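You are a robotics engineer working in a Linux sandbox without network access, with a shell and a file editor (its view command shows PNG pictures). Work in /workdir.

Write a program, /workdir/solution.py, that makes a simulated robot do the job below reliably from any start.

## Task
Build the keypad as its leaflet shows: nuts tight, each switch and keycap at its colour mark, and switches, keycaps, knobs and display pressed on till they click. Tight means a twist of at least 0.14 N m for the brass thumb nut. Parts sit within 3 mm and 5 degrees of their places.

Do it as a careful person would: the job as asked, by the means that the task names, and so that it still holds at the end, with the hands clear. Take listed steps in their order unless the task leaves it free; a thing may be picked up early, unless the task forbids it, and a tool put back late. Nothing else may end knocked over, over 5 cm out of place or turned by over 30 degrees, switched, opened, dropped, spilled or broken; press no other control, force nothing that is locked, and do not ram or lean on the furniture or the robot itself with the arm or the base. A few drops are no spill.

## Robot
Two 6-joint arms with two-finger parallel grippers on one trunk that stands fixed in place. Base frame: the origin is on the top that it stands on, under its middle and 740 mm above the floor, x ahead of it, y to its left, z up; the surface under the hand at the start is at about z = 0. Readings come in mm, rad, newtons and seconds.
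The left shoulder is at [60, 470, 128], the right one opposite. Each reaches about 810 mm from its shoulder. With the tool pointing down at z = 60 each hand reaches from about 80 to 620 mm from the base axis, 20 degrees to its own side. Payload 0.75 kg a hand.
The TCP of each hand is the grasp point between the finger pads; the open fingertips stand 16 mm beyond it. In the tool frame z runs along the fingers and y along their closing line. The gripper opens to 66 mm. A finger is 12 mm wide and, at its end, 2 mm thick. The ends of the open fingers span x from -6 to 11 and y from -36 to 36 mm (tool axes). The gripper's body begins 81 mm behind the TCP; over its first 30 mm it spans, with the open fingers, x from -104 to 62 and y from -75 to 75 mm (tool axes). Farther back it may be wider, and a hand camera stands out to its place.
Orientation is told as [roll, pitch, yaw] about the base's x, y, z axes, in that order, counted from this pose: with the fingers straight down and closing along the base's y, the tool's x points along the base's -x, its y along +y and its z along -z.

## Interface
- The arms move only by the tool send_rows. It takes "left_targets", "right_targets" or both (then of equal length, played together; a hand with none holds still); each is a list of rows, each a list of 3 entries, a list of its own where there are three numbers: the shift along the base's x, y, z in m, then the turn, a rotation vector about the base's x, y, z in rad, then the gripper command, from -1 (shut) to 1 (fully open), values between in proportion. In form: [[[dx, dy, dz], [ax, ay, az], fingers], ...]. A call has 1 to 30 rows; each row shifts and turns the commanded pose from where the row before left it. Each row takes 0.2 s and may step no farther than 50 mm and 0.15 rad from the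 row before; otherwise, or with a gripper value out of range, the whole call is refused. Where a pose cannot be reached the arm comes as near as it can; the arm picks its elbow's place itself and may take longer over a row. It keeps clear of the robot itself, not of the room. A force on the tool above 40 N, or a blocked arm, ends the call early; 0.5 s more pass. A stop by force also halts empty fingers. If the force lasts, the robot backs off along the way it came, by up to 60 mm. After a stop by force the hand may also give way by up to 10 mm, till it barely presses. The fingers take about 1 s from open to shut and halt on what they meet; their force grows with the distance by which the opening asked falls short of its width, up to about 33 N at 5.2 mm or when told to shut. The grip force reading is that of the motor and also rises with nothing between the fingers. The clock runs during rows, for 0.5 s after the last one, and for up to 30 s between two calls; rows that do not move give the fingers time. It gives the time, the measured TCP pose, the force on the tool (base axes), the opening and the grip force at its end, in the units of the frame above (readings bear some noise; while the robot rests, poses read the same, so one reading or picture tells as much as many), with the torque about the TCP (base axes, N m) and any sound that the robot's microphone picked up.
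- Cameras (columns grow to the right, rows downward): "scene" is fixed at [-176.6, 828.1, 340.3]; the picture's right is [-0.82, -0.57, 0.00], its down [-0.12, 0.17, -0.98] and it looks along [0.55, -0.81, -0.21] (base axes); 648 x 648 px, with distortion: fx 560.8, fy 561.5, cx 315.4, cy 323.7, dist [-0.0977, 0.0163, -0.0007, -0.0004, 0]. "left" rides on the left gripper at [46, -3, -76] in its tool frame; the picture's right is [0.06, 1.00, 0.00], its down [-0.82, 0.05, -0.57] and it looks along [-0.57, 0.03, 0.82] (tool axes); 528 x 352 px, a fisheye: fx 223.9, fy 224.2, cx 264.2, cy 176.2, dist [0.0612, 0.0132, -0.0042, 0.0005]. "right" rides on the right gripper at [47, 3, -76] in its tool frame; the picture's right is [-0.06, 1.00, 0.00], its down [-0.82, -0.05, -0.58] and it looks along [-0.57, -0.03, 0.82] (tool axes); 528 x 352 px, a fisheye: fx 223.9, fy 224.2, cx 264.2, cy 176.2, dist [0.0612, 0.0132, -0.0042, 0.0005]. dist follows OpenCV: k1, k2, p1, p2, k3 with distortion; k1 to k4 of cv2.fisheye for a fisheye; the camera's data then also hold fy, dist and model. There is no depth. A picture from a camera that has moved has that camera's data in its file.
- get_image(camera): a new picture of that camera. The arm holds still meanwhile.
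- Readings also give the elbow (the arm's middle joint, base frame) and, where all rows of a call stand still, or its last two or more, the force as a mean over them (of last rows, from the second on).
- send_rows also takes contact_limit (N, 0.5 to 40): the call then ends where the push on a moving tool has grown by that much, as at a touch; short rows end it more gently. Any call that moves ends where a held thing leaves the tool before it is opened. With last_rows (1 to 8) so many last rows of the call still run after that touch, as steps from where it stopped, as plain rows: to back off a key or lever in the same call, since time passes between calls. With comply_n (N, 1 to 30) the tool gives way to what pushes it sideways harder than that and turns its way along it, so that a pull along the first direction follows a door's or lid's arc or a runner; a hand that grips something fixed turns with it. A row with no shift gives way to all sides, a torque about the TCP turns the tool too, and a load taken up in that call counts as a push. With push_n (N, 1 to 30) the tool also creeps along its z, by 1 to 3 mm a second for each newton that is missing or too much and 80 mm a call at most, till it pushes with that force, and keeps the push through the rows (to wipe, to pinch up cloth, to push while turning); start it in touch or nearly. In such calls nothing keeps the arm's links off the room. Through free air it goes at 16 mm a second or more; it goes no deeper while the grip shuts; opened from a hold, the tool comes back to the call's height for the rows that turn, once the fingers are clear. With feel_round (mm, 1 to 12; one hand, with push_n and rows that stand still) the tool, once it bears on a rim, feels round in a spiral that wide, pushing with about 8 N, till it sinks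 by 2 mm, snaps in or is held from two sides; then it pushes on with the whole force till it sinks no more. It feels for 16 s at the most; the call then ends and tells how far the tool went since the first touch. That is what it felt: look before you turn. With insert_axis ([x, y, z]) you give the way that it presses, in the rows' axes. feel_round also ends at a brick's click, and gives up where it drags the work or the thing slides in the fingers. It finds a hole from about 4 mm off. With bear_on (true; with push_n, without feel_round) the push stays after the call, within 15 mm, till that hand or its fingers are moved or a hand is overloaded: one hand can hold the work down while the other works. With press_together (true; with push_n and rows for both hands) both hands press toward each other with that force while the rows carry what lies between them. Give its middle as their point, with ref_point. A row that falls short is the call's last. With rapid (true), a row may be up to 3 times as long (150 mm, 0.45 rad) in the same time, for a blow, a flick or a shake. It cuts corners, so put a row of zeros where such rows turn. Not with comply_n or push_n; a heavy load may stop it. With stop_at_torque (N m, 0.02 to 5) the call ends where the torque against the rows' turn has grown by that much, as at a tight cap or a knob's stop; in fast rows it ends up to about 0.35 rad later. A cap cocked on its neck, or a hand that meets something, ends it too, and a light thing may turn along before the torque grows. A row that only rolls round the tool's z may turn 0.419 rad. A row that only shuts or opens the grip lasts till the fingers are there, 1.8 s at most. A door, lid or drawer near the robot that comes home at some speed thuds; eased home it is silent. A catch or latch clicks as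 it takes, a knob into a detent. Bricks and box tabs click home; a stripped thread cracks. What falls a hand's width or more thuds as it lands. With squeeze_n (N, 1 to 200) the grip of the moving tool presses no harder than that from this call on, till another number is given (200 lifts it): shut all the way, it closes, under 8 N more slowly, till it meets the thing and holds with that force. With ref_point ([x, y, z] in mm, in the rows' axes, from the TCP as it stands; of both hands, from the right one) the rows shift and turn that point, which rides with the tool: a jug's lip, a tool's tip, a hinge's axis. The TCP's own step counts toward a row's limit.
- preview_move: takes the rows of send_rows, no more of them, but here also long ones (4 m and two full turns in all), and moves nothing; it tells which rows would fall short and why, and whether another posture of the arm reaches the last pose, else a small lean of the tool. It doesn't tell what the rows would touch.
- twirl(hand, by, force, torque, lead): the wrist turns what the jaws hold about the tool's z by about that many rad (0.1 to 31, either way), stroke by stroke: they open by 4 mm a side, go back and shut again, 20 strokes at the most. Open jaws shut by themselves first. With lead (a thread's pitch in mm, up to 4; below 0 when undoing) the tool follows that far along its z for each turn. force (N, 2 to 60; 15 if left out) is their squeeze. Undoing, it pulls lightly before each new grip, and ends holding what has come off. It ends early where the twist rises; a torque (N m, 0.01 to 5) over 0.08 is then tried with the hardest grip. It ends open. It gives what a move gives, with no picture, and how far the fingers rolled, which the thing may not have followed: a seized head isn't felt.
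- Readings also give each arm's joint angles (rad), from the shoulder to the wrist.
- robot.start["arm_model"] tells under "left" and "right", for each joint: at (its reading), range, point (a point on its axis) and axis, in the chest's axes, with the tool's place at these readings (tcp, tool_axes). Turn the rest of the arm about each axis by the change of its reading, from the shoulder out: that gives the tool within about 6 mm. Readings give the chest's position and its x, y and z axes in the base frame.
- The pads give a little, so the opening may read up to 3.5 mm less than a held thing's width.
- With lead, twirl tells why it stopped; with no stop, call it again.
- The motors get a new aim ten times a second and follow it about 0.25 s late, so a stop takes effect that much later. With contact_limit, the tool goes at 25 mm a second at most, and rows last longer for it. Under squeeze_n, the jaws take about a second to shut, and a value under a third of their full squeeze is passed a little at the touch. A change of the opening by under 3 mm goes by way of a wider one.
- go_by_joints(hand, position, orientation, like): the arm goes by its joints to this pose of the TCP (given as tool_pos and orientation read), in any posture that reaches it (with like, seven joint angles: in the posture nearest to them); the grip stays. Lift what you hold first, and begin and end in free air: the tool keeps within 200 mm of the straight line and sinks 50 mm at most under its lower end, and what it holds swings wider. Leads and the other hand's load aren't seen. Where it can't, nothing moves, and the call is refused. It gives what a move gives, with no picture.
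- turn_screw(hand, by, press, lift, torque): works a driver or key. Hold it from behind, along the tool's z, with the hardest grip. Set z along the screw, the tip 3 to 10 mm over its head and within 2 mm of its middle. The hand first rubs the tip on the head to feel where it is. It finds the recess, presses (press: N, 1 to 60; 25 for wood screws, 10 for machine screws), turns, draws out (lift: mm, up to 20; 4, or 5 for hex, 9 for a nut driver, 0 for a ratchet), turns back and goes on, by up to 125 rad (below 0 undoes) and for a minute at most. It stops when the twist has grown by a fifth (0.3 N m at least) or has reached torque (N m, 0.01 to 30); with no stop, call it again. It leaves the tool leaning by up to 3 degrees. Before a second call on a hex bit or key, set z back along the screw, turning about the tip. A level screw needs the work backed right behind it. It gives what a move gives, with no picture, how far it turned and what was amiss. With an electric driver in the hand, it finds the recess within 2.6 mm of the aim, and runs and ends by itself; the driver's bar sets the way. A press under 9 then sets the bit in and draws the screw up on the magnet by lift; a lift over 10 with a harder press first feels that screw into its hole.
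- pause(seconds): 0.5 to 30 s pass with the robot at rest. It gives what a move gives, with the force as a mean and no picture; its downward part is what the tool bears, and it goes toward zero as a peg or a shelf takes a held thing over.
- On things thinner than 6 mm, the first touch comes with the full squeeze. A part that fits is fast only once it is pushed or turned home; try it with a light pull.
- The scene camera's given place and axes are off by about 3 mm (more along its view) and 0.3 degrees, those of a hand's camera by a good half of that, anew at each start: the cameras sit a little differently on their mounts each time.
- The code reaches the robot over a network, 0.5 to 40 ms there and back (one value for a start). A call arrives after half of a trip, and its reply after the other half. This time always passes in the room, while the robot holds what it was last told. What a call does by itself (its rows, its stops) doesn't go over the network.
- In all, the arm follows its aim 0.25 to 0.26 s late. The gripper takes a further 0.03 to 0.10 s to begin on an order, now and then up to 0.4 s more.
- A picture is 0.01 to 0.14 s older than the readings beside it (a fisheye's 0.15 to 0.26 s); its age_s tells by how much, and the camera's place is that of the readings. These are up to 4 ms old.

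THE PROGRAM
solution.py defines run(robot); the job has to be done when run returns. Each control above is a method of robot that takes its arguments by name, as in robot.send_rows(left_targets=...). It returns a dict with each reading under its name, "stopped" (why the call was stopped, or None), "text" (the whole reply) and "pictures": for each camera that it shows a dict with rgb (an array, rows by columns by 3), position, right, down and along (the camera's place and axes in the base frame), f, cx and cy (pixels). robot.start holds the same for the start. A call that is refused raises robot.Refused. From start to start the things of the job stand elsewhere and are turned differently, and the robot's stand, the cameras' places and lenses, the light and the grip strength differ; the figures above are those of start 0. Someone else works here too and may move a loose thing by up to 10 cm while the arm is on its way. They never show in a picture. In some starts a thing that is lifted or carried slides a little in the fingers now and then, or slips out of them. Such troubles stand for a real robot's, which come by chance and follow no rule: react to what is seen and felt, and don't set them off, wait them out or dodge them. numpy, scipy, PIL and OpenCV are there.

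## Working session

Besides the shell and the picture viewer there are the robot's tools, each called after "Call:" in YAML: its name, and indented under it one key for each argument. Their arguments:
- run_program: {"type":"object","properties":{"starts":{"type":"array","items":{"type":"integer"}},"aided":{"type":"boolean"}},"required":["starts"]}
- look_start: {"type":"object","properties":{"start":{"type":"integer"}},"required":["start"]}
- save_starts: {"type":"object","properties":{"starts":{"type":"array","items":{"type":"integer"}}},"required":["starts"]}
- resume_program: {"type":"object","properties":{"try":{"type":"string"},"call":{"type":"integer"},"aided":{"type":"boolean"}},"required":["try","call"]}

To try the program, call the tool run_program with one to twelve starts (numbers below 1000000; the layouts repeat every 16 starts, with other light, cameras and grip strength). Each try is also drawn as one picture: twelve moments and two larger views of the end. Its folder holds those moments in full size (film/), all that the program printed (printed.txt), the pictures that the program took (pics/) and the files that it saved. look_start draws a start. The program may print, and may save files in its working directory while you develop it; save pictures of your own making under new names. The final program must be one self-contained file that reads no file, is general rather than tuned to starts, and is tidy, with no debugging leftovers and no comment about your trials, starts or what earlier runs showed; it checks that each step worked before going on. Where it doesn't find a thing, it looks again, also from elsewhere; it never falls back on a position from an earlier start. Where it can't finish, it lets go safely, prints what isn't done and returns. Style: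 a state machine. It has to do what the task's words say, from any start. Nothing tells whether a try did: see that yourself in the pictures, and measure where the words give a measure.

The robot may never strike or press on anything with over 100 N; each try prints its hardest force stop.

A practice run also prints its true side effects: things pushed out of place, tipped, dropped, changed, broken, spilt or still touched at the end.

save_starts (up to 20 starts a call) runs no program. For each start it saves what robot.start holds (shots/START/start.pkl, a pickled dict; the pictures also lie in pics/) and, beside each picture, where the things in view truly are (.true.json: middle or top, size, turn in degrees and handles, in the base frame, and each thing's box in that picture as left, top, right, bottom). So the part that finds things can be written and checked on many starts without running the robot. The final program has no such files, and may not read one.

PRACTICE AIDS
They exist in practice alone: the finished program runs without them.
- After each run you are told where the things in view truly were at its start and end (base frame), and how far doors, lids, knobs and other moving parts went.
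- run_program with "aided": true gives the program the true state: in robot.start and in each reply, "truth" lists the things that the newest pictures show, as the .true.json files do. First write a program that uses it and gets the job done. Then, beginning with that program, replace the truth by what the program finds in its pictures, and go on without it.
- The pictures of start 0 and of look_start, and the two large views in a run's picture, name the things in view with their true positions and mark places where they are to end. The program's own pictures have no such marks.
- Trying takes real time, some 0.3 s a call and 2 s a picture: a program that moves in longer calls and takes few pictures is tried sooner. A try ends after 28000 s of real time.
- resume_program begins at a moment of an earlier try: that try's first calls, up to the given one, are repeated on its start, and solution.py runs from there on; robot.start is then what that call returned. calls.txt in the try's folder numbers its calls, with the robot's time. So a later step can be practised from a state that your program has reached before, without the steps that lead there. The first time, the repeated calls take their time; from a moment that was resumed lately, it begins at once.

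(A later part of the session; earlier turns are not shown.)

```bash
cd /workdir; cat src/f_find.py; cat tmp/harness.py; cat solution.py
```

```text
# ---------------------------------------------------------------- finding the small parts

# Each part is (kind, paint), in the leaflet's order.
PARTS = ([("nut", "brass")] * 2 + [(kind, colour) for kind in ("switch", "cap") for colour in COLOURS]
         + [("display", "purple")] + [("knob", "grey")] * 2)
PAINT_HUES = {"red": 3, "brown": 20, "brass": 40, "yellow": 43, "green": 127, "blue": 220, "purple": 263}
FAINT_EDGE = 2.5
# The feet of the robot's pole and arms, as middle and radius.
FEET = [((0, 0), 65), ((60, -470), 100), ((60, 470), 100)]


def find_mat(views):
    """The corners of the grey mat, as far as it lies on the right arm's side."""
    grid = ground_grid((120, -500), (510, 150), MAT_TOP, 2.0)
    rgb = seen_from_above(views, [view.rgb for view in views], grid)[0]
    grey = (rgb[..., 0] - rgb[..., 2] < 0.15 * rgb.max(axis=2)) & (rgb.max(axis=2) > 90)
    grey = cv2.morphologyEx(grey.astype(np.uint8), cv2.MORPH_OPEN, np.ones((9, 9), np.uint8))
    _, labels, stats, _ = cv2.connectedComponentsWithStats(grey)
    grey = labels == 1 + np.argmax(stats[1:, cv2.CC_STAT_AREA])
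    xs, ys = grid[:, 0, 0], grid[0, :, 1]
    columns, rows = grey.sum(axis=0) > 80, grey.sum(axis=1) > 150
    near, far = xs[grey.argmax(axis=0)], xs[::-1][grey[::-1].argmax(axis=0)]
    slope, *_ = theilslopes(near[columns], ys[columns])
    near, far = (np.median((edge - slope * ys)[columns]) for edge in (near, far))
    end = np.median((ys[grey.argmax(axis=1)] + slope * xs)[rows])
    return apply(level((0, 0, 0), -slope), [(near, end, 0), (far, end, 0), (far, 400, 0), (near, 400, 0)])


def inside(corners, point):
    """How far a point lies inside a polygon; below 0 outside."""
    return cv2.pointPolygonTest(np.array(corners[:, :2], np.float32), (float(point[0]), float(point[1])), True)


def grey_share(view, points):
    """How many of these points show the grey of the mat rather than the table."""
    pixels = view.project(points)
    colours = sample(view.rgb, pixels)[view.shows(pixels)]
    return np.mean(np.r_[colours[:, 0] - colours[:, 2] < 0.15 * colours.max(axis=1), 0.5])


def floors_at(view, at):
    """The heights on which a small part may rest here, by the colour of the ground around it."""
    grey = grey_share(view, np.vstack([at + circle(diameter, 0) for diameter in (38, 48)]))
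    return [MAT_TOP] if grey > 0.8 else [0.0] if grey < 0.2 else [MAT_TOP, 0.0]


def strangeness(view):
    """How much each pixel differs from the ground around it."""
    total = cv2.blur(np.dstack([view.rgb, np.ones_like(view.free)]) * view.free[..., None], (41, 41))
    filled = np.where(view.free[..., None] > 0, view.rgb, total[..., :3] / (total[..., 3:] + 1e-6))
    width = int(55 * view.focal[0] / view.camera[2, 3]) | 1
    ground = cv2.medianBlur(np.clip(filled * 0.8, 0, 255).astype(np.uint8), min(width, 151)) / np.float32(0.8)
    return misfit(view.rgb - shaded(ground, view.rgb)).astype(np.float32)


def blobs(views, region):
    """The places where something small and round stands out from the ground, and how clearly."""
    cell, width = 1.5, 8 / 1.5
    grid = ground_grid(region[0], region[1], 12, cell)
    image = cv2.GaussianBlur(seen_from_above(views, [strangeness(view) for view in views], grid)[0], (0, 0), width)
    xx, yy, xy = (cv2.Sobel(image, cv2.CV_32F, *order) / 4 for order in ((2, 0), (0, 2), (1, 1)))
    roundness = (-(xx + yy) / 2 - np.hypot((xx - yy) / 2, xy)) * width ** 2
    peaks = (roundness == cv2.dilate(roundness, np.ones((21, 21), np.uint8))) & (roundness > 0.1)
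    return list(zip(grid[peaks], roundness[peaks]))


def clear_views(views, at, count):
    """The nearest views that show all of a small part here."""
    ring = at + circle(26, 0)
    usable = [view for view in views if near_camera(view, at, 1.3) and view.shows(view.project(ring)).mean() > 0.85]
    return sorted(usable, key=lambda view: np.linalg.norm(view.camera[:3, 3] - at))[:count]


def edge_field(rgb):
    """For each pixel the direction of its edge, as a doubled angle; 1 long where the edge is clear."""
    image = cv2.GaussianBlur(rgb.astype(np.float32) @ CONTRAST.T, (0, 0), 0.6)
    across, down = cv2.Sobel(image, -1, 1, 0) / 8, cv2.Sobel(image, -1, 0, 1) / 8
    field = np.dstack([np.sum(across ** 2 - down ** 2, axis=2), np.sum(2 * across * down, axis=2)])
    return field / (np.sum(across ** 2 + down ** 2, axis=2, keepdims=True) + np.float32(FAINT_EDGE ** 2))


class Matcher:
    """Compares the edges of a drawn part with those of a picture, up to some mm around a point."""

    def __init__(self, view, at, shape, around):
        radius = np.linalg.norm(shape.size) / 2
        self.view, self.at, self.shape = view, at, shape
        self.small, large = Patch(view, at, radius), Patch(view, at, radius + around)
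        self.field = edge_field(large.rgb) * cv2.erode(large.free, np.ones((5, 5), np.uint8))[..., None]
        self.power = np.sum(self.field ** 2, axis=2)

    def match(self, frame):
        """How alike the edges are at best, from 0 to 1, and the pose shifted sideways to that place."""
        drawn = self.small.paint(self.shape, frame, self.shape.inks, np.float32((100, 100, 160)))
        template = edge_field(drawn)
        covered = cv2.dilate((drawn[..., 2] < 130).astype(np.float32), np.ones((3, 3), np.uint8))
        power = cv2.matchTemplate(self.power, covered, cv2.TM_CCORR) + np.sum(template ** 2)
        scores = 2 * cv2.matchTemplate(self.field, template, cv2.TM_CCORR) / power
        _, score, _, pixel = cv2.minMaxLoc(scores)
        pixel = self.view.project(self.at) + pixel - (len(scores) - 1) / 2
        return score, pose(self.view.on_plane(self.view.rays(pixel), self.at[2]) - self.at) @ frame


def paint_of(patches, kind, frame):
    """The paint, among those of this kind of part, that its colour comes nearest to; None if it is like none."""
    shape, totals = SHAPES[kind], np.full((2, 4), 1e-6)
    for patch in patches:
        cover = patch.cover(shape, frame)[..., 1:]
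        glare = (patch.rgb.min(axis=2) > 175) & (kind in ("nut", "knob", "display"))
        for material in (BODY, BLACK):
            weights = cover[..., shape.materials[1:] == material].sum(axis=2) ** 4 * patch.free * (1 - 0.95 * glare)
            totals[material] += np.r_[np.tensordot(weights, patch.rgb), weights.sum()]
    body, black = (totals[:, :3] / totals[:, 3:]).astype(np.float32)
    if body.max() < 45 or kind == "switch" and black.max() > 0.8 * body.max():
        return None
    hue, saturation, _ = cv2.cvtColor(body.reshape(1, 1, 3), cv2.COLOR_RGB2HSV).ravel()
    paints = [paint for other, paint in PARTS if other == kind]
    if saturation < (0.1 if shape.mirrors else 0.24):
        return next((paint for paint in paints if paint not in PAINT_HUES), None)
    apart = {paint: abs(wrap(hue - PAINT_HUES[paint], 360)) for paint in paints if paint in PAINT_HUES}
    return min((paint for paint in apart if apart[paint] < 35), key=apart.get, default=None)


def patches_of(views, kind, frame):
    shape = SHAPES[kind]
    return [Patch(view, apply(frame, shape.middle), np.linalg.norm(shape.size) / 2 + 7) for view in views]


def likeness(views, kind, frame):
    """How well a part in this pose matches the edges in the pictures."""
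    shape = SHAPES[kind]
    return float(np.mean([Matcher(view, apply(frame, shape.middle), shape, 0).match(frame)[0] for view in views]))


def guesses(view, at, kind, floor, tilts, around):
    """For each tilt, how alike the best match is and its pose; the best first."""
    shape, found = SHAPES[kind], []
    for tilt in np.radians(tilts):
        period = 2 * np.pi if tilt % np.pi else shape.period
        frames = [shape.resting(at, floor, yaw, tilt) for yaw in np.arange(0, period - 0.01, np.pi / 12).tolist() or [0]]
        middle = view.on_plane(view.rays(view.project(at)), apply(frames[0], shape.middle)[2])
        matcher = Matcher(view, middle, shape, around)
        found.append(max((matcher.match(pose(np.r_[(middle - at)[:2], 0]) @ frame) for frame in frames), key=first))
    return sorted(found, key=first, reverse=True)


def upright_parts(view, at, floor, around):
    """For each part that may stand here: how alike it is, and its pose."""
    fits = {}
    for kind, shape in SHAPES.items():
        score, frame = guesses(view, at, kind, floor, (0,), around + 6 * (kind == "display"))[0]
        patches = patches_of([view], kind, frame)
        paint = score > 0.4 and paint_of(patches, kind, frame)
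        if paint:
            frame = fit_shape(patches, (kind, paint), frame, (2, 2, 0, 0, 0, 0.15 * bool(shape.period)), (1, 0))
            fits[kind, paint] = max(score, likeness([view], kind, frame)) + 0.1 * (paint in ("grey", "white")), frame
    return fits


def lying_parts(views, at, floor, kind):
    """The same for one kind of part in any way that it can lie or lean, from two pictures."""
    fits = {}
    seeds = [seed for view in views for seed in guesses(view, at, kind, floor, SHAPES[kind].rests, 12)[:3]]
    for _, frame in seeds:
        patches = patches_of(views, kind, frame)
        paint = paint_of(patches, kind, frame)
        if paint:
            spreads = (4, 4, 4, 0.25, 0.25, 0.25 * bool(SHAPES[kind].period or tilt_of(frame)))
            frame = fit_shape(patches, (kind, paint), frame, spreads, (2, 2, 1, 1, 0, 0))
            pale = paint in ("grey", "white") and tilt_of(frame) < 1
            paint, fit = paint_of(patches, kind, frame), (likeness(views, kind, frame) + 0.1 * pale, frame)
        if paint:
            fits[kind, paint] = max(fit, fits.get((kind, paint), fit), key=first)
    return fits


def knob_places(views, region):
    """The places that look like a knob, which hardly stands out from the mat but by its edges."""
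    found = []
    for at in ground_grid(region[0], region[1], 15, 30.0).reshape(-1, 3):
        for view in clear_views(views, at, 1):
            score, frame = guesses(view, at, "knob", MAT_TOP, (0,), 18)[0]
            found += [(apply(frame, (0, 0, 4)), score)] if score > 0.45 else []
    return sorted(found, key=lambda entry: -entry[1])


class Sighting:
    """Something small that stands out from the ground, with the parts that it is like."""

    def __init__(self, at, clearness, fits, disturbed=False, floor=None):
        self.at, self.clearness = at, clearness
        self.disturbed = disturbed      # whether it may have fallen or been knocked
        self.floor = floor              # about how high it rests, if it lies on the keypad
        self.ruled_out, self.views = set(), []
        self.take(fits)

    def take(self, fits):
        """Takes over these fits, each a likeness and a pose by its part, and the place of a convincing one."""
        self.fits = fits
        score, part = self.best()
        if score > 0.75:
            self.at = apply(fits[part][1], SHAPES[part[0]].middle)

    def best(self):
        return max(((score, part) for part, (score, _) in self.fits.items()), default=(0, None))

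    def inspect(self, look, part):
        """Fits the parts to a close picture, and to a second one unless the first shows one standing upright."""
        self.views = [look([])]
        floors = [self.floor] if self.floor else floors_at(self.views[0], self.at)
        self.take(upright_parts(self.views[0], self.at, np.mean(floors), 14))
        if self.best()[0] < 0.82 or self.disturbed or self.floor or len(floors) > 1:
            self.views.append(look(self.views))
            fits = {}
            for kind in {kind for kind, paint in PARTS if paint == part[1]}:
                fits.update(lying_parts(self.views, self.at, np.mean(floors), kind))
            self.take({**{other: fit for other, fit in self.fits.items() if other[1] != part[1]}, **fits})

    def rating(self, part):
        """How likely this is the part. What is like no part may still be one that lies on its side."""
        own = self.fits.get(part, (0,))[0]
        rival = max([score for other, (score, _) in self.fits.items() if other != part], default=0)
        same_paint = any(paint == part[1] for _, paint in self.fits)
        odd = 0.3 * min(self.clearness, 0.6) + 0.2 * same_paint + 0.2
        return max(own, odd) - 2 * max(rival - max(own, 0.75), 0) + 0.4 * (self.disturbed and own > 0)


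def find_sightings(views, footprint, region):
    """The small things that lie in a region, outside the footprint of the case."""
    places, sightings = blobs(views, region), []
    for at, _ in knob_places(views, region):
        places += [(at, 0.1)] if all(np.linalg.norm((at - other)[:2]) > 10 for other, _ in places) else []
    for at, clearness in places:
        apart = [np.linalg.norm(at[:2] - middle) - radius - 6 for middle, radius in FEET] + [-inside(footprint, at)]
        if min(apart) > 6 and clear_views(views, at, 1):
            options = [upright_parts(view, at, np.mean(floors_at(view, at)), 8) for view in clear_views(views, at, 2)]
            fits = {part: fit for option in options for part, fit in option.items()
                    if fit[0] >= max(other.get(part, fit)[0] for other in options)}
            sightings.append(Sighting(at, clearness, fits))
    return distinct(sightings)


def find_strays(views, case, part, mounted):
    """Sightings of a part that may have fallen onto the keypad; mounted are the places of parts that look like it."""
    kind, floor, sightings = part[0], case[2, 3] + 14, []
    for at in apply(case, ground_grid((-110, -22), (111, 23), 20, 22.0).reshape(-1, 3)):
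        for view in clear_views(views, at, 1):
            score, frame = guesses(view, at, kind, floor, SHAPES[kind].rests, 12)[0]
            middle = apply(frame, SHAPES[kind].middle)
            if (score > 0.6 and paint_of(patches_of([view], kind, frame), kind, frame) == part[1]
                    and all(np.linalg.norm((middle - place)[:2]) > 10 for place in mounted)):
                sightings.append(Sighting(middle, 0.3, {part: (score, frame)}, score > 0.78, floor))
    return distinct(sightings)[:2]


def distinct(sightings):
    """One sighting for each place, the most convincing first."""
    kept = []
    for sighting in sorted(sightings, key=lambda entry: -entry.best()[0]):
        kept += [sighting] if all(np.linalg.norm((sighting.at - other.at)[:2]) > 14 for other in kept) else []
    return kept
# dev harness: exec'd inside solution.py during development
exec(open('/workdir/tmp/dev.py').read())
import re,traceback
LOG=open('log.txt','w')
def log(*a): print(*a,file=LOG,flush=True)
def start_no(): return int(os.getcwd().split('start')[-1].split('_')[0])
def text(r): return ' '.join(l for l in r['text'].split('\n') if not re.match(r'(left_|right_|chest|time:|stops so far|hardest press|(left|right) joints allow)',l)).strip()[:200]
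def ps(F): return '%s %s'%(F[:3,3].round(1),np.degrees(Rotation.from_matrix(F[:3,:3]).as_euler('xyz')).round(1))
class Spy:
    def __init__(s,robot): s.r=robot;s.start=robot.start;s.n=0;s.truth={};s.Refused=robot.Refused;s.last=None;s.time=0;s.tag=''
    def __getattr__(s,name):
        f=getattr(s.r,name)
        def call(**k):
            r=f(**k);s.n+=1;s.last=r;s.time=r.get('time',s.time)
            for t in r.get('truth') or []: s.truth[t['name']]=t
            if name!='get_image' and text(r): log('  #%d'%s.n,name,{a:b for a,b in k.items() if a.startswith('stop')} or '','|',text(r))
            return r
        return call
def _look(a):
    r=a.robot.get_image(camera=a.side);p=r['pictures'][a.side]
    d=dict(h=a.side,pic=p,tag=a.robot.tag,op=float(a.reading('opening')),truth=r.get('truth'),cal=a.calibration.values.copy(),mount=a.calibration.mount,gains=a.gains,blur=a.calibration.blur)
    os.makedirs('rec',exist_ok=True);pickle.dump(d,open('rec/%04d.pkl'%a.robot.n,'wb'))
    v=View(p,a.calibration,float(a.reading('opening')),a.gains);v.n=a.robot.n;return v
Arm.look=_look
def traced(cls):
    import functools
    for name in 'survey clear_way move_case find_board pick_board start_nut lay_board put_board_back check_board find_part pick_part set_part_down check_hold align_part press_part press_from_above check_part run_nut_down take_nut_anew tighten_nut recover lose_part finish take_back final_check'.split():
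        if not hasattr(cls,name): continue
        def wrap_(f,name):
            @functools.wraps(f)
            def g(s):
                s.robot.tag=name+' '+(s.step.name if s.to_do else '');log('%s #%d t=%.0f cpu=%.0f wall=%.0f'%(s.robot.tag,s.robot.n,s.robot.time,time.process_time(),time.time()-T0));return f(s)
            return g
        setattr(cls,name,wrap_(getattr(cls,name),name))
T0=time.time();traced(Job)
def dev_run(robot,prepare=None):
    import contextlib
    J=Job(Spy(robot))
    if prepare: prepare(J)
    try:
        with contextlib.redirect_stdout(LOG): J.run()
    except Exception: log(traceback.format_exc())
    log('END t=%.0f'%J.robot.time)
exec(open('/workdir/tmp/harness.py').read())
MOST_FAILURES=4;CAP=1330
def run(robot):
    S={}
    choose,align_,mp=Job.choose_step,Job.align_part,Job.mounting_pose
    def choose_step(J):
        if J.surveyed and not S:
            rate=lambda p:max(s.fits.get(p,(0,))[0] for s in J.sightings)
            A=min(COLOURS,key=lambda c:rate(('switch',c)));B=min([c for c in COLOURS if c!=A],key=lambda c:rate(('cap',c)))
            of=lambda *p:[s for s in J.to_do if not s.board and s.part[:len(p)]==p]
            k=start_no()%2;k2=start_no()//2%2
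            J.to_do=J.to_do[:3]+[of('knob')[k]]+of('switch',A)+of('cap',A)+[of('nut')[k2]]+of('switch',B)+[of('knob')[1-k]]+of('cap',B)+of('display')+[of('nut')[1-k2]]
            S.update(A=A,B=B);log('order',A,B,[(p,round(rate(p),2)) for p in PARTS if rate(p)<.8])
        if J.robot.time>CAP: J.left_undone+=J.to_do;J.to_do=[]
        return choose(J)
    def align_part(J):
        if start_no()%4==1 and J.step.part==('cap',S['A']) and not J.step.failures:
            J.arm.arrive(pose((0,0,0))@J.mounting_pose(20)@pose((-22,10,0)),over=75);J.arm.set_gap(30);J.arm.set_gap(0);raise Trouble('injected drop')
        return align_(J)
    def mounting_pose(J,h):
        F=mp(J,h)
        return pose((1.6,1.2,0))@F if J.step.part==('switch',S['B']) and not J.step.failures else F
    Job.choose_step,Job.align_part,Job.mounting_pose=choose_step,align_part,mounting_pose
    dev_run(robot)
```

```bash
cd /workdir; cat src/b_view.py src/e_small.py
```

```text
# ---------------------------------------------------------------- pictures

FINGERTIP = 16.2      # how far the fingertips stand beyond the TCP
FINGER_MIDDLE = 3.5   # the tool x of the middle of the fingertips
# The outline of the +y finger as its camera sees it, y counted from the pad.
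FINGER_OUTLINE = np.array([(13.67, 13.44, -10), (8.46, 2, 16.16), (8.46, 0, 16.16), (-1.35, 0, 16.16),
                           (-23.81, 6.31, -45)])
FINGER_ROOT = np.array([(-25, 5, -62), (-30, 6, -80), (-30, 70, -80), (21, 70, -50), (20.5, 40, -35), (19, 14, -33),
                        (18, 18, -22)])
MAT_GREY = 140.0
MAT_TOP = 8.0


def sample(image, pixels):
    pixels = np.atleast_2d(pixels).astype(np.float32)
    grid = pixels if pixels.ndim == 3 else pixels[None]
    values = cv2.remap(image, grid, None, cv2.INTER_LINEAR, borderMode=cv2.BORDER_REPLICATE)
    return values if pixels.ndim == 3 else values[0]


def trace(corners, step=4.0, margin=0.0):
    """Points along a line through the corners, and the line's direction at each."""
    points, directions = [], []
    for start, end in zip(corners[:-1], corners[1:]):
        length = np.linalg.norm(end - start)
        if length > 2 * margin:
            along = np.linspace(margin, length - margin, max(2, int(length / step)))
            points.append(start + np.outer(along / length, end - start))
            directions.append(np.tile((end - start) / length, (len(along), 1)))
    return np.vstack(points), np.vstack(directions)


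def find_edges(score, pixels, normals, reach):
    """For each pixel: how far along its normal the score falls most steeply, and by how much."""
    steps = np.arange(-reach - 1.5, reach + 1.51, 0.5)
    profile = sample(score, pixels[:, None] + normals[:, None] * steps[None, :, None])
    fall, steps = profile[:, :-4] - profile[:, 4:], steps[2:-2]
    best = 1 + np.argmax((fall * (1 - 0.3 * (steps / reach) ** 2))[:, 1:-1], axis=1)
    before, peak, after = (fall[np.arange(len(pixels)), best + k] for k in (-1, 0, 1))
    shift = np.clip(0.5 * (before - after) / np.minimum(before - 2 * peak + after, -1e-6), -1, 1)
    return steps[best] + 0.5 * shift, peak


class View:
    """A picture of a hand camera, with the arm's joints and opening at that moment."""

    def __init__(self, picture, calibration, opening, gains=(1, 1, 1)):
        self.calibration, self.opening = calibration, opening
        self.raw = np.asarray(picture["rgb"], np.uint8)
        self.focal = np.array([picture["f"], picture["fy"]])
        self.centre = np.array([picture["cx"], picture["cy"]])
        self.bend = np.array(picture["dist"][:4], float)
        camera = pose(picture["position"])
        camera[:3, :3] = Rotation.from_matrix(np.array([picture[k] for k in ("right", "down", "along")]).T).as_matrix()
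        self.joints = joints_for(calibration.side, camera @ inverse(MOUNTS[calibration.side]))
        self.refresh(gains)

    def refresh(self, gains):
        """Takes over the white balance and the calibration as it now stands."""
        self.rgb = self.raw * np.asarray(gains, np.float32)
        self.tool = self.calibration.true_pose(self.joints)
        self.camera = self.tool @ self.calibration.mount
        self.blur = self.calibration.blur
        self.free = self._free_pixels()
        self.scores = {}

    def _free_pixels(self):
        """1 where the picture shows the room, 0 on the fingers and outside the lens."""
        free = np.zeros(self.raw.shape[:2], np.uint8)
        cv2.circle(free, tuple(int(c) for c in self.centre), 250, 1, -1)
        free[[0, 1, -2, -1]] = 0
        outline = np.vstack([FINGER_OUTLINE, FINGER_ROOT, FINGER_OUTLINE[:1]])
        fingers = np.zeros_like(free)
        for sign in (1, -1):
            points = trace((outline + (0, self.opening / 2, 0)) * (1, sign, 1))[0]
            pixels = self.project(points, self.calibration.mount)
            cv2.fillPoly(fingers, [np.round(pixels * 8).astype(np.int32)], 1, shift=3)
        return (free & (1 - cv2.dilate(fingers, np.ones((3, 3), np.uint8)))).astype(np.float32)

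    def blank(self, points, margin=3):
        """Leaves out the pixels of a thing in the hand."""
        hull = cv2.convexHull(np.round(self.project(points)).astype(np.int32))
        covered = cv2.fillConvexPoly(np.zeros(self.free.shape, np.uint8), hull, 1)
        self.free = self.free * (1 - cv2.dilate(covered, np.ones((2 * margin + 1, 2 * margin + 1), np.uint8)))

    def in_tool(self):
        """The same picture with the tool's frame for its world."""
        view = copy(self)
        view.tool, view.camera = np.eye(4), self.calibration.mount
        return view

    def _bent(self, angle):
        (k1, k2, k3, k4), power = self.bend, angle * angle
        return angle * (1 + power * (k1 + power * (k2 + power * (k3 + power * k4))))

    def project(self, points, camera=None):
        camera = self.camera if camera is None else camera
        local = (points - camera[:3, 3]) @ camera[:3, :3]
        aside = np.hypot(local[..., 0], local[..., 1]) + 1e-9
        stretch = self._bent(np.minimum(np.arctan2(aside, local[..., 2]), 1.6)) / aside
        return self.centre + self.focal * local[..., :2] * stretch[..., None]

    def rays(self, pixels):
        """The direction of each pixel in the camera's own axes."""
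        flat = (np.asarray(pixels, float) - self.centre) / self.focal
        radius = np.linalg.norm(flat, axis=-1, keepdims=True) + 1e-9
        angles = np.linspace(0, 1.5, 300)
        angle = np.interp(radius, self._bent(angles), angles)
        return np.concatenate([flat / radius * np.sin(angle), np.cos(angle)], axis=-1)

    def on_plane(self, rays, height, camera=None):
        """Where rays of this camera meet a level plane."""
        camera = self.camera if camera is None else camera
        rays = rays @ camera[:3, :3].T
        return camera[:3, 3] + rays * ((height - camera[2, 3]) / np.minimum(rays[..., 2], -0.05))[..., None]

    def shows(self, pixels):
        return sample(self.free, pixels) > 0.99

    def edge_normals(self, points, directions, camera=None):
        """The pixels of points on edges, and unit normals toward the right of each edge's run."""
        pixels = self.project(points, camera)
        run = unit(self.project(points + 0.1 * directions, camera) - pixels)
        return pixels, np.c_[-run[:, 1], run[:, 0]]


def fit_mount(calibration, views):
    """Finds where the camera truly sits on the hand, and its blur, from the outline of the open fingers."""
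    view = views[0]
    darkness = -np.percentile([v.raw.max(axis=2) for v in views], 60, axis=0).astype(np.float32)
    opening = np.mean([v.opening for v in views])
    points, directions = trace(FINGER_OUTLINE + (0, opening / 2, 0), step=1.5, margin=2.5)
    points, directions = np.vstack([points, points * (1, -1, 1)]), np.vstack([directions, directions * (-1, 1, -1)])
    nominal, shift = MOUNTS[calibration.side], np.zeros(6)
    for reach in (12, 12, 8, 5, 3, 2, 2):
        pixels, normals = view.edge_normals(points, directions, nudged(nominal, shift))
        offsets, strength = find_edges(darkness, pixels, normals, reach)
        found = pixels + normals * offsets[:, None]

        def errors(values):
            return np.sum((view.project(points, nudged(nominal, values)) - found) * normals, axis=1)[strength > 15]

        here, slopes = jacobian(errors, shift, [0.01] * 3 + [1e-4] * 3)
        shift = shift + robust_step(slopes, here, reach / 3, shift, [1.7] * 3 + [0.002] * 3)
    calibration.mount = nudged(nominal, shift)
    contrast = sample(darkness, found - 4 * normals) - sample(darkness, found + 4 * normals)
    sharpness = np.median((strength / np.maximum(contrast, 1))[contrast > 40])
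    calibration.blur = float(np.clip(1 / ndtri(0.5 + min(sharpness, 0.95) / 2) + 0.15, 0.7, 2.5))


def ground_grid(low, high, height, step):
    """A grid of points on a level plane; rows run along x, columns along y."""
    xs, ys = np.meshgrid(np.arange(low[0], high[0], step), np.arange(low[1], high[1], step), indexing="ij")
    return np.stack([xs, ys, np.full_like(xs, height, dtype=float)], axis=-1)


def white_balance(views):
    """The gains that turn the mat a neutral grey."""
    points, colours = ground_grid((260, -380), (440, 380), MAT_TOP, 6.0).reshape(-1, 3), []
    for view in views:
        pixels = view.project(points[np.linalg.norm(points - view.camera[:3, 3], axis=1) < 300])
        if len(pixels):
            colours.append(sample(view.raw, pixels)[view.shows(pixels)])
    return MAT_GREY / np.median(np.vstack(colours), axis=0)


# ---------------------------------------------------------------- the small parts, fitted by drawing them

BODY, BLACK = 0, 1
FINE = 3    # drawn points to a pixel's side
# Colour differences count more than differences of brightness.
CONTRAST = np.array([(0.35, 0.35, 0.35), (0.9, -0.9, 0), (0.5, 0.5, -1.0)], np.float32)


# The colour of each paint where the mat is MAT_GREY, and the least and the most light that it gives back.
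PAINTS = {"red": ((172, 58, 52), 0.35, 1.5), "brown": ((118, 71, 48), 0.35, 1.4),
          "blue": ((56, 90, 160), 0.35, 1.5), "white": ((188, 182, 172), 0.5, 1.5),
          "green": ((60, 126, 68), 0.35, 1.5), "yellow": ((188, 150, 52), 0.35, 1.5),
          "brass": ((140, 103, 30), 0.25, 2.0), "grey": ((150, 149, 148), 0.3, 1.7),
          "purple": ((100, 62, 160), 0.3, 1.5), "black": ((40, 39, 38), 0.2, 1.3)}


def nearest_shade(colours, paint):
    """The nearest colours that a paint can take in light, shade and gloss."""
    colour, least, most = PAINTS[paint]
    metric = CONTRAST.T @ CONTRAST
    toward, white = metric @ colour / (colour @ metric @ colour), metric.sum(axis=0) / metric.sum()
    gloss = 0
    for _ in range(4):
        shade = np.clip((colours - gloss) @ toward, least, most)[..., None] * colour
        gloss = np.clip((colours - shade) @ white, 0, 50)[..., None]
    return shade + gloss


def misfit(difference):
    """A robust measure of colour differences."""
    return np.log1p(np.sum((difference @ CONTRAST.T) ** 2, axis=-1) / 15 ** 2)


def shaded(background, rgb):
    """The background, darkened where a shadow explains the picture better."""
    share = np.sum(rgb * background, axis=-1) / (np.sum(background ** 2, axis=-1) + 1)
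    return background * np.clip(share, 0.75, 1)[..., None]


class Shape:
    """A stack of solids, each given as (lower ring, upper ring, material, dark inlay on top or None)."""

    def __init__(self, solids, period, rests, mirrors=False):
        self.period, self.rests = period, rests     # the turn after which it looks alike; tilts it can lie at
        self.mirrors = mirrors                      # whether its top may glare
        self.materials, self.faces, corners = [BODY], [], []
        for lower, upper, material, inlay in solids:
            count, group = len(lower), max(1, len(lower) // 6)
            faces = [([lower[i], lower[(i + 1) % count], upper[(i + 1) % count], upper[i]], material, i % group == 0)
                     for i in range(count)]
            faces += [(lower[::-1], material, True), (upper, material, True)]
            faces += [] if inlay is None else [(inlay, BLACK, True)]
            for ring, face_material, own_colour in faces:
                if own_colour:
                    self.materials.append(face_material)
                span = slice(len(corners), len(corners) + len(ring))
                self.faces.append((span, len(self.materials) - 1, lower[0, 2], upper[0, 2]))
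                corners.extend(ring)
        self.corners, self.materials = np.array(corners), np.array(self.materials)
        self.anchors = np.array([self.corners[face[0]][0] for face in self.faces])
        self.normals = np.array([np.cross(*np.diff(self.corners[face[0]][:3], axis=0)) for face in self.faces])
        self.spans = np.array([face[2:] for face in self.faces])
        # Colours to draw it in when only its edges matter.
        self.inks = np.zeros((len(self.materials) - 1, 3))
        for face, normal in zip(self.faces, unit(self.normals)):
            shade = 25 * abs(normal[2]) + 10 * bool(period) * abs(normal[0])
            self.inks[face[1] - 1] = np.array((100, 100, 100) if self.materials[face[1]] == BODY else (20, 20, 20)) + shade
        self.height = self.corners[:, 2].max()
        self.middle = np.array([0, 0, self.height / 2])
        self.size = np.ptp(self.corners, axis=0)

    def resting(self, at, floor, yaw=0.0, tilt=0.0):
        """Its pose when it lies on the floor with its middle over this point."""
        frame = level((0, 0, 0), yaw) @ pose(turn=(tilt, 0, 0))
        frame[:2, 3] = at[:2] - apply(frame, self.middle)[:2]
        frame[2, 3] = floor - self.lowest(frame)
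        return frame

    def lowest(self, frame):
        return apply(frame, self.corners)[:, 2].min()

    def moved(self, frame, step):
        """The pose nudged about the part's middle."""
        return nudged(frame @ pose(self.middle), step) @ pose(-self.middle)


class Patch:
    """The piece of a picture around a small part."""

    def __init__(self, view, at, radius):
        self.view = view
        self.scale = view.focal[0] / np.linalg.norm(at - view.camera[:3, 3])
        half = int(radius * self.scale) + 4
        self.corner, self.size = np.round(view.project(at)) - half, 2 * half + 1
        grid = self.corner + np.stack(np.meshgrid(np.arange(self.size), np.arange(self.size)), axis=-1)
        self.rgb, self.free = sample(view.rgb, grid), view.shows(grid).astype(np.float32)
        cell = np.arange(self.size * FINE) // FINE
        self.cells = (cell[:, None] * self.size + cell).ravel()

    def _draw(self, shape, frame, inks):
        """A finely drawn picture of the part, each face in its ink."""
        pixels = (self.view.project(apply(frame, shape.corners)) - self.corner + 0.5) * FINE - 0.5
        pixels = np.round(np.clip(pixels, -3000, 3000) * 8).astype(np.int32)
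        eye = (self.view.camera[:3, 3] - frame[:3, 3]) @ frame[:3, :3]
        facing = np.flatnonzero(np.sum((eye - shape.anchors) * shape.normals, axis=1) > 0)
        farness = np.abs(np.clip(eye[2], shape.spans[facing, 0], shape.spans[facing, 1]) - eye[2])
        canvas = np.zeros((self.size * FINE, self.size * FINE, len(inks[0])), np.uint8)
        for index in facing[np.argsort(-farness, kind="stable")]:
            span, label = shape.faces[index][:2]
            cv2.fillConvexPoly(canvas, pixels[span], inks[label - 1], shift=3)
        return canvas

    def cover(self, shape, frame):
        """Each pixel's share of the background and of each face."""
        count = len(shape.materials)
        labels = self._draw(shape, frame, [(label,) for label in range(1, count)]).ravel()
        shares = np.bincount(self.cells * count + labels, minlength=self.size ** 2 * count).astype(np.float32)
        return cv2.GaussianBlur(shares.reshape(self.size, self.size, count) / FINE ** 2, (0, 0), self.view.blur)

    def paint(self, shape, frame, colours, background):
        """The picture that the part would give."""
        drawn = self._draw(shape, frame, np.c_[colours / 1.25, np.full(len(colours), 255)].tolist())
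        drawn = cv2.resize(drawn, (self.size, self.size), interpolation=cv2.INTER_AREA).astype(np.float32)
        drawn = cv2.GaussianBlur(drawn, (0, 0), self.view.blur)
        return 1.25 * drawn[..., :3] + (1 - drawn[..., 3:] / 255) * background

    def around(self, cover, margin):
        """The pixels on the part or within margin mm of it."""
        outside = (cover[..., 0] > 0.5).astype(np.uint8)
        return cv2.distanceTransform(outside, cv2.DIST_L2, 3) < margin * self.scale + 2 * self.view.blur + 0.5

    def filled_in(self, hole):
        """The picture with the hole filled in from its surroundings."""
        total = np.dstack([self.rgb, np.ones_like(self.free)]) * (~hole * self.free)[..., None]
        near = cv2.GaussianBlur(total, (0, 0), 1.5)
        total = near + 0.02 * cv2.blur(near, (11, 11)) + 1e-4 * total.mean(axis=(0, 1))
        return total[..., :3] / (total[..., 3:] + 1e-12)

    def face_colours(self, cover, background, shape, paint):
        """The colour of each face that explains the picture best, kept near what its paint can look like."""
        faces = cover[..., 1:].reshape(self.size ** 2, -1)
        rest = (self.rgb - cover[..., :1] * background).reshape(-1, 3)
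        weighted = faces.T * self.free.ravel()
        overlap, seen = weighted @ faces, weighted @ rest
        mean = seen.sum(axis=0) / (overlap.sum() + 1e-6)
        colours = np.linalg.solve(overlap + 0.3 * np.eye(len(overlap)), seen + 0.3 * mean)
        allowed = np.where(shape.materials[1:, None] == BLACK, nearest_shade(colours, "black"),
                           nearest_shade(colours, paint))
        if shape.mirrors and colours[-2:].max() > 1.1 * MAT_GREY:
            allowed[-2:] = colours[-2:]
        return np.clip(allowed + np.clip(colours - allowed, -6, 6), 0, 315)


def fit_shape(patches, part, frame, spreads, margins=(3, 3, 2, 1, 0, 0, 0), prior=None):
    """Fits a small part's pose to pictures, from coarse to fine.

    spreads tells how far the pose may be off the prior; 0 holds a value. A margin tells, for one round,
    how far the pose may still be off."""
    shape, prior = SHAPES[part[0]], frame if prior is None else prior
    spreads = np.array(spreads, float)
    free = np.flatnonzero(spreads)
    step = step_to(prior @ pose(shape.middle), frame @ pose(shape.middle))
    probes = np.array([1, 1, 1.5, 0.1, 0.1, 0.1]) * 0.7 / patches[0].scale
    for margin in margins:
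        slopes, errors = [], []
        for patch in patches:
            cover = patch.cover(shape, shape.moved(prior, step))
            region = patch.around(cover, margin)
            background = patch.filled_in(region)
            colours = patch.face_colours(cover, background, shape, part[1])

            def filtered(image):
                image = image @ CONTRAST.T * patch.free[..., None]
                if margin:
                    image = cv2.GaussianBlur(image, (0, 0), 0.5 * margin * patch.scale)
                else:
                    image = image - 0.8 * cv2.blur(image, (9, 9))
                return image[region].ravel()

            def drawn(offset):
                return patch.paint(shape, shape.moved(prior, step + offset), colours, background)

            errors.append(filtered(drawn(0) - patch.rgb))
            slopes.append([filtered(drawn(probe / 2) - drawn(-probe / 2)) / probe.sum() for probe in np.diag(probes)[free]])
        change = robust_step(np.hstack(slopes).T, np.concatenate(errors), 40.0 if margin else 15.0, step[free],
                             spreads[free] / 4)
        limit = (3 + 2 * margin) * probes[free]
        step[free] += np.clip(1.3 * change, -limit, limit)
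    return shape.moved(prior, step)


# tilts at which a part can lie are in degrees
SHAPES = {
    "switch": Shape([(square(12.2, 12.2, 0), square(13.8, 13.8, 1), BLACK, None),
                     (square(13.8, 13.8, 1), square(13.8, 13.8, 5), BLACK, None),
                     (square(15.6, 15.6, 5), square(13.9, 13.9, 11), BODY, square(7, 7, 11)),
                     (square(3.9, 1.3, 11), square(3.9, 1.3, 15), BODY, None),
                     (square(1.3, 3.9, 11), square(1.3, 3.9, 15), BODY, None)], np.pi / 2, (0, 30, 70, 96, 120, 144)),
    "cap": Shape([(square(18, 18, 0), square(13.9, 13.9, 9.2), BODY, None)], np.pi / 2, (0, 20, 40, 102, 180)),
    "nut": Shape([(circle(11, 0), circle(11, 3.6), BODY, None),
                  (circle(19.6, 3.6), circle(19.6, 13), BODY, circle(5.5, 13))], 0, (0, 25, 110, 180), True),
    "knob": Shape([(circle(20, 0), circle(20, 12.8), BODY, None),
                   (circle(20, 12.8), circle(17.6, 14), BODY, None)], 0, (0, 25, 90), True),
    "display": Shape([(square(37.5, 17.6, 0), square(37.5, 17.6, 9), BODY, square(31.9, 11.8, 9))], np.pi,
                     (0, 25, 90, 180), True),
}
```

```bash
cd /workdir; cat runs/028_*/log.txt | grep -o "heard[^|]*" | sed 's/[0-9.]\+/N/g' | cut -c1-90 | sort | uniq -c | sort -rn | head -20
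```

```text
     33 heard: snap
      5 heard: snap stopped in row N (right hand): it sank and bears again, or is held from two si
      2 heard: pop, pop
      1 heard: pop
```

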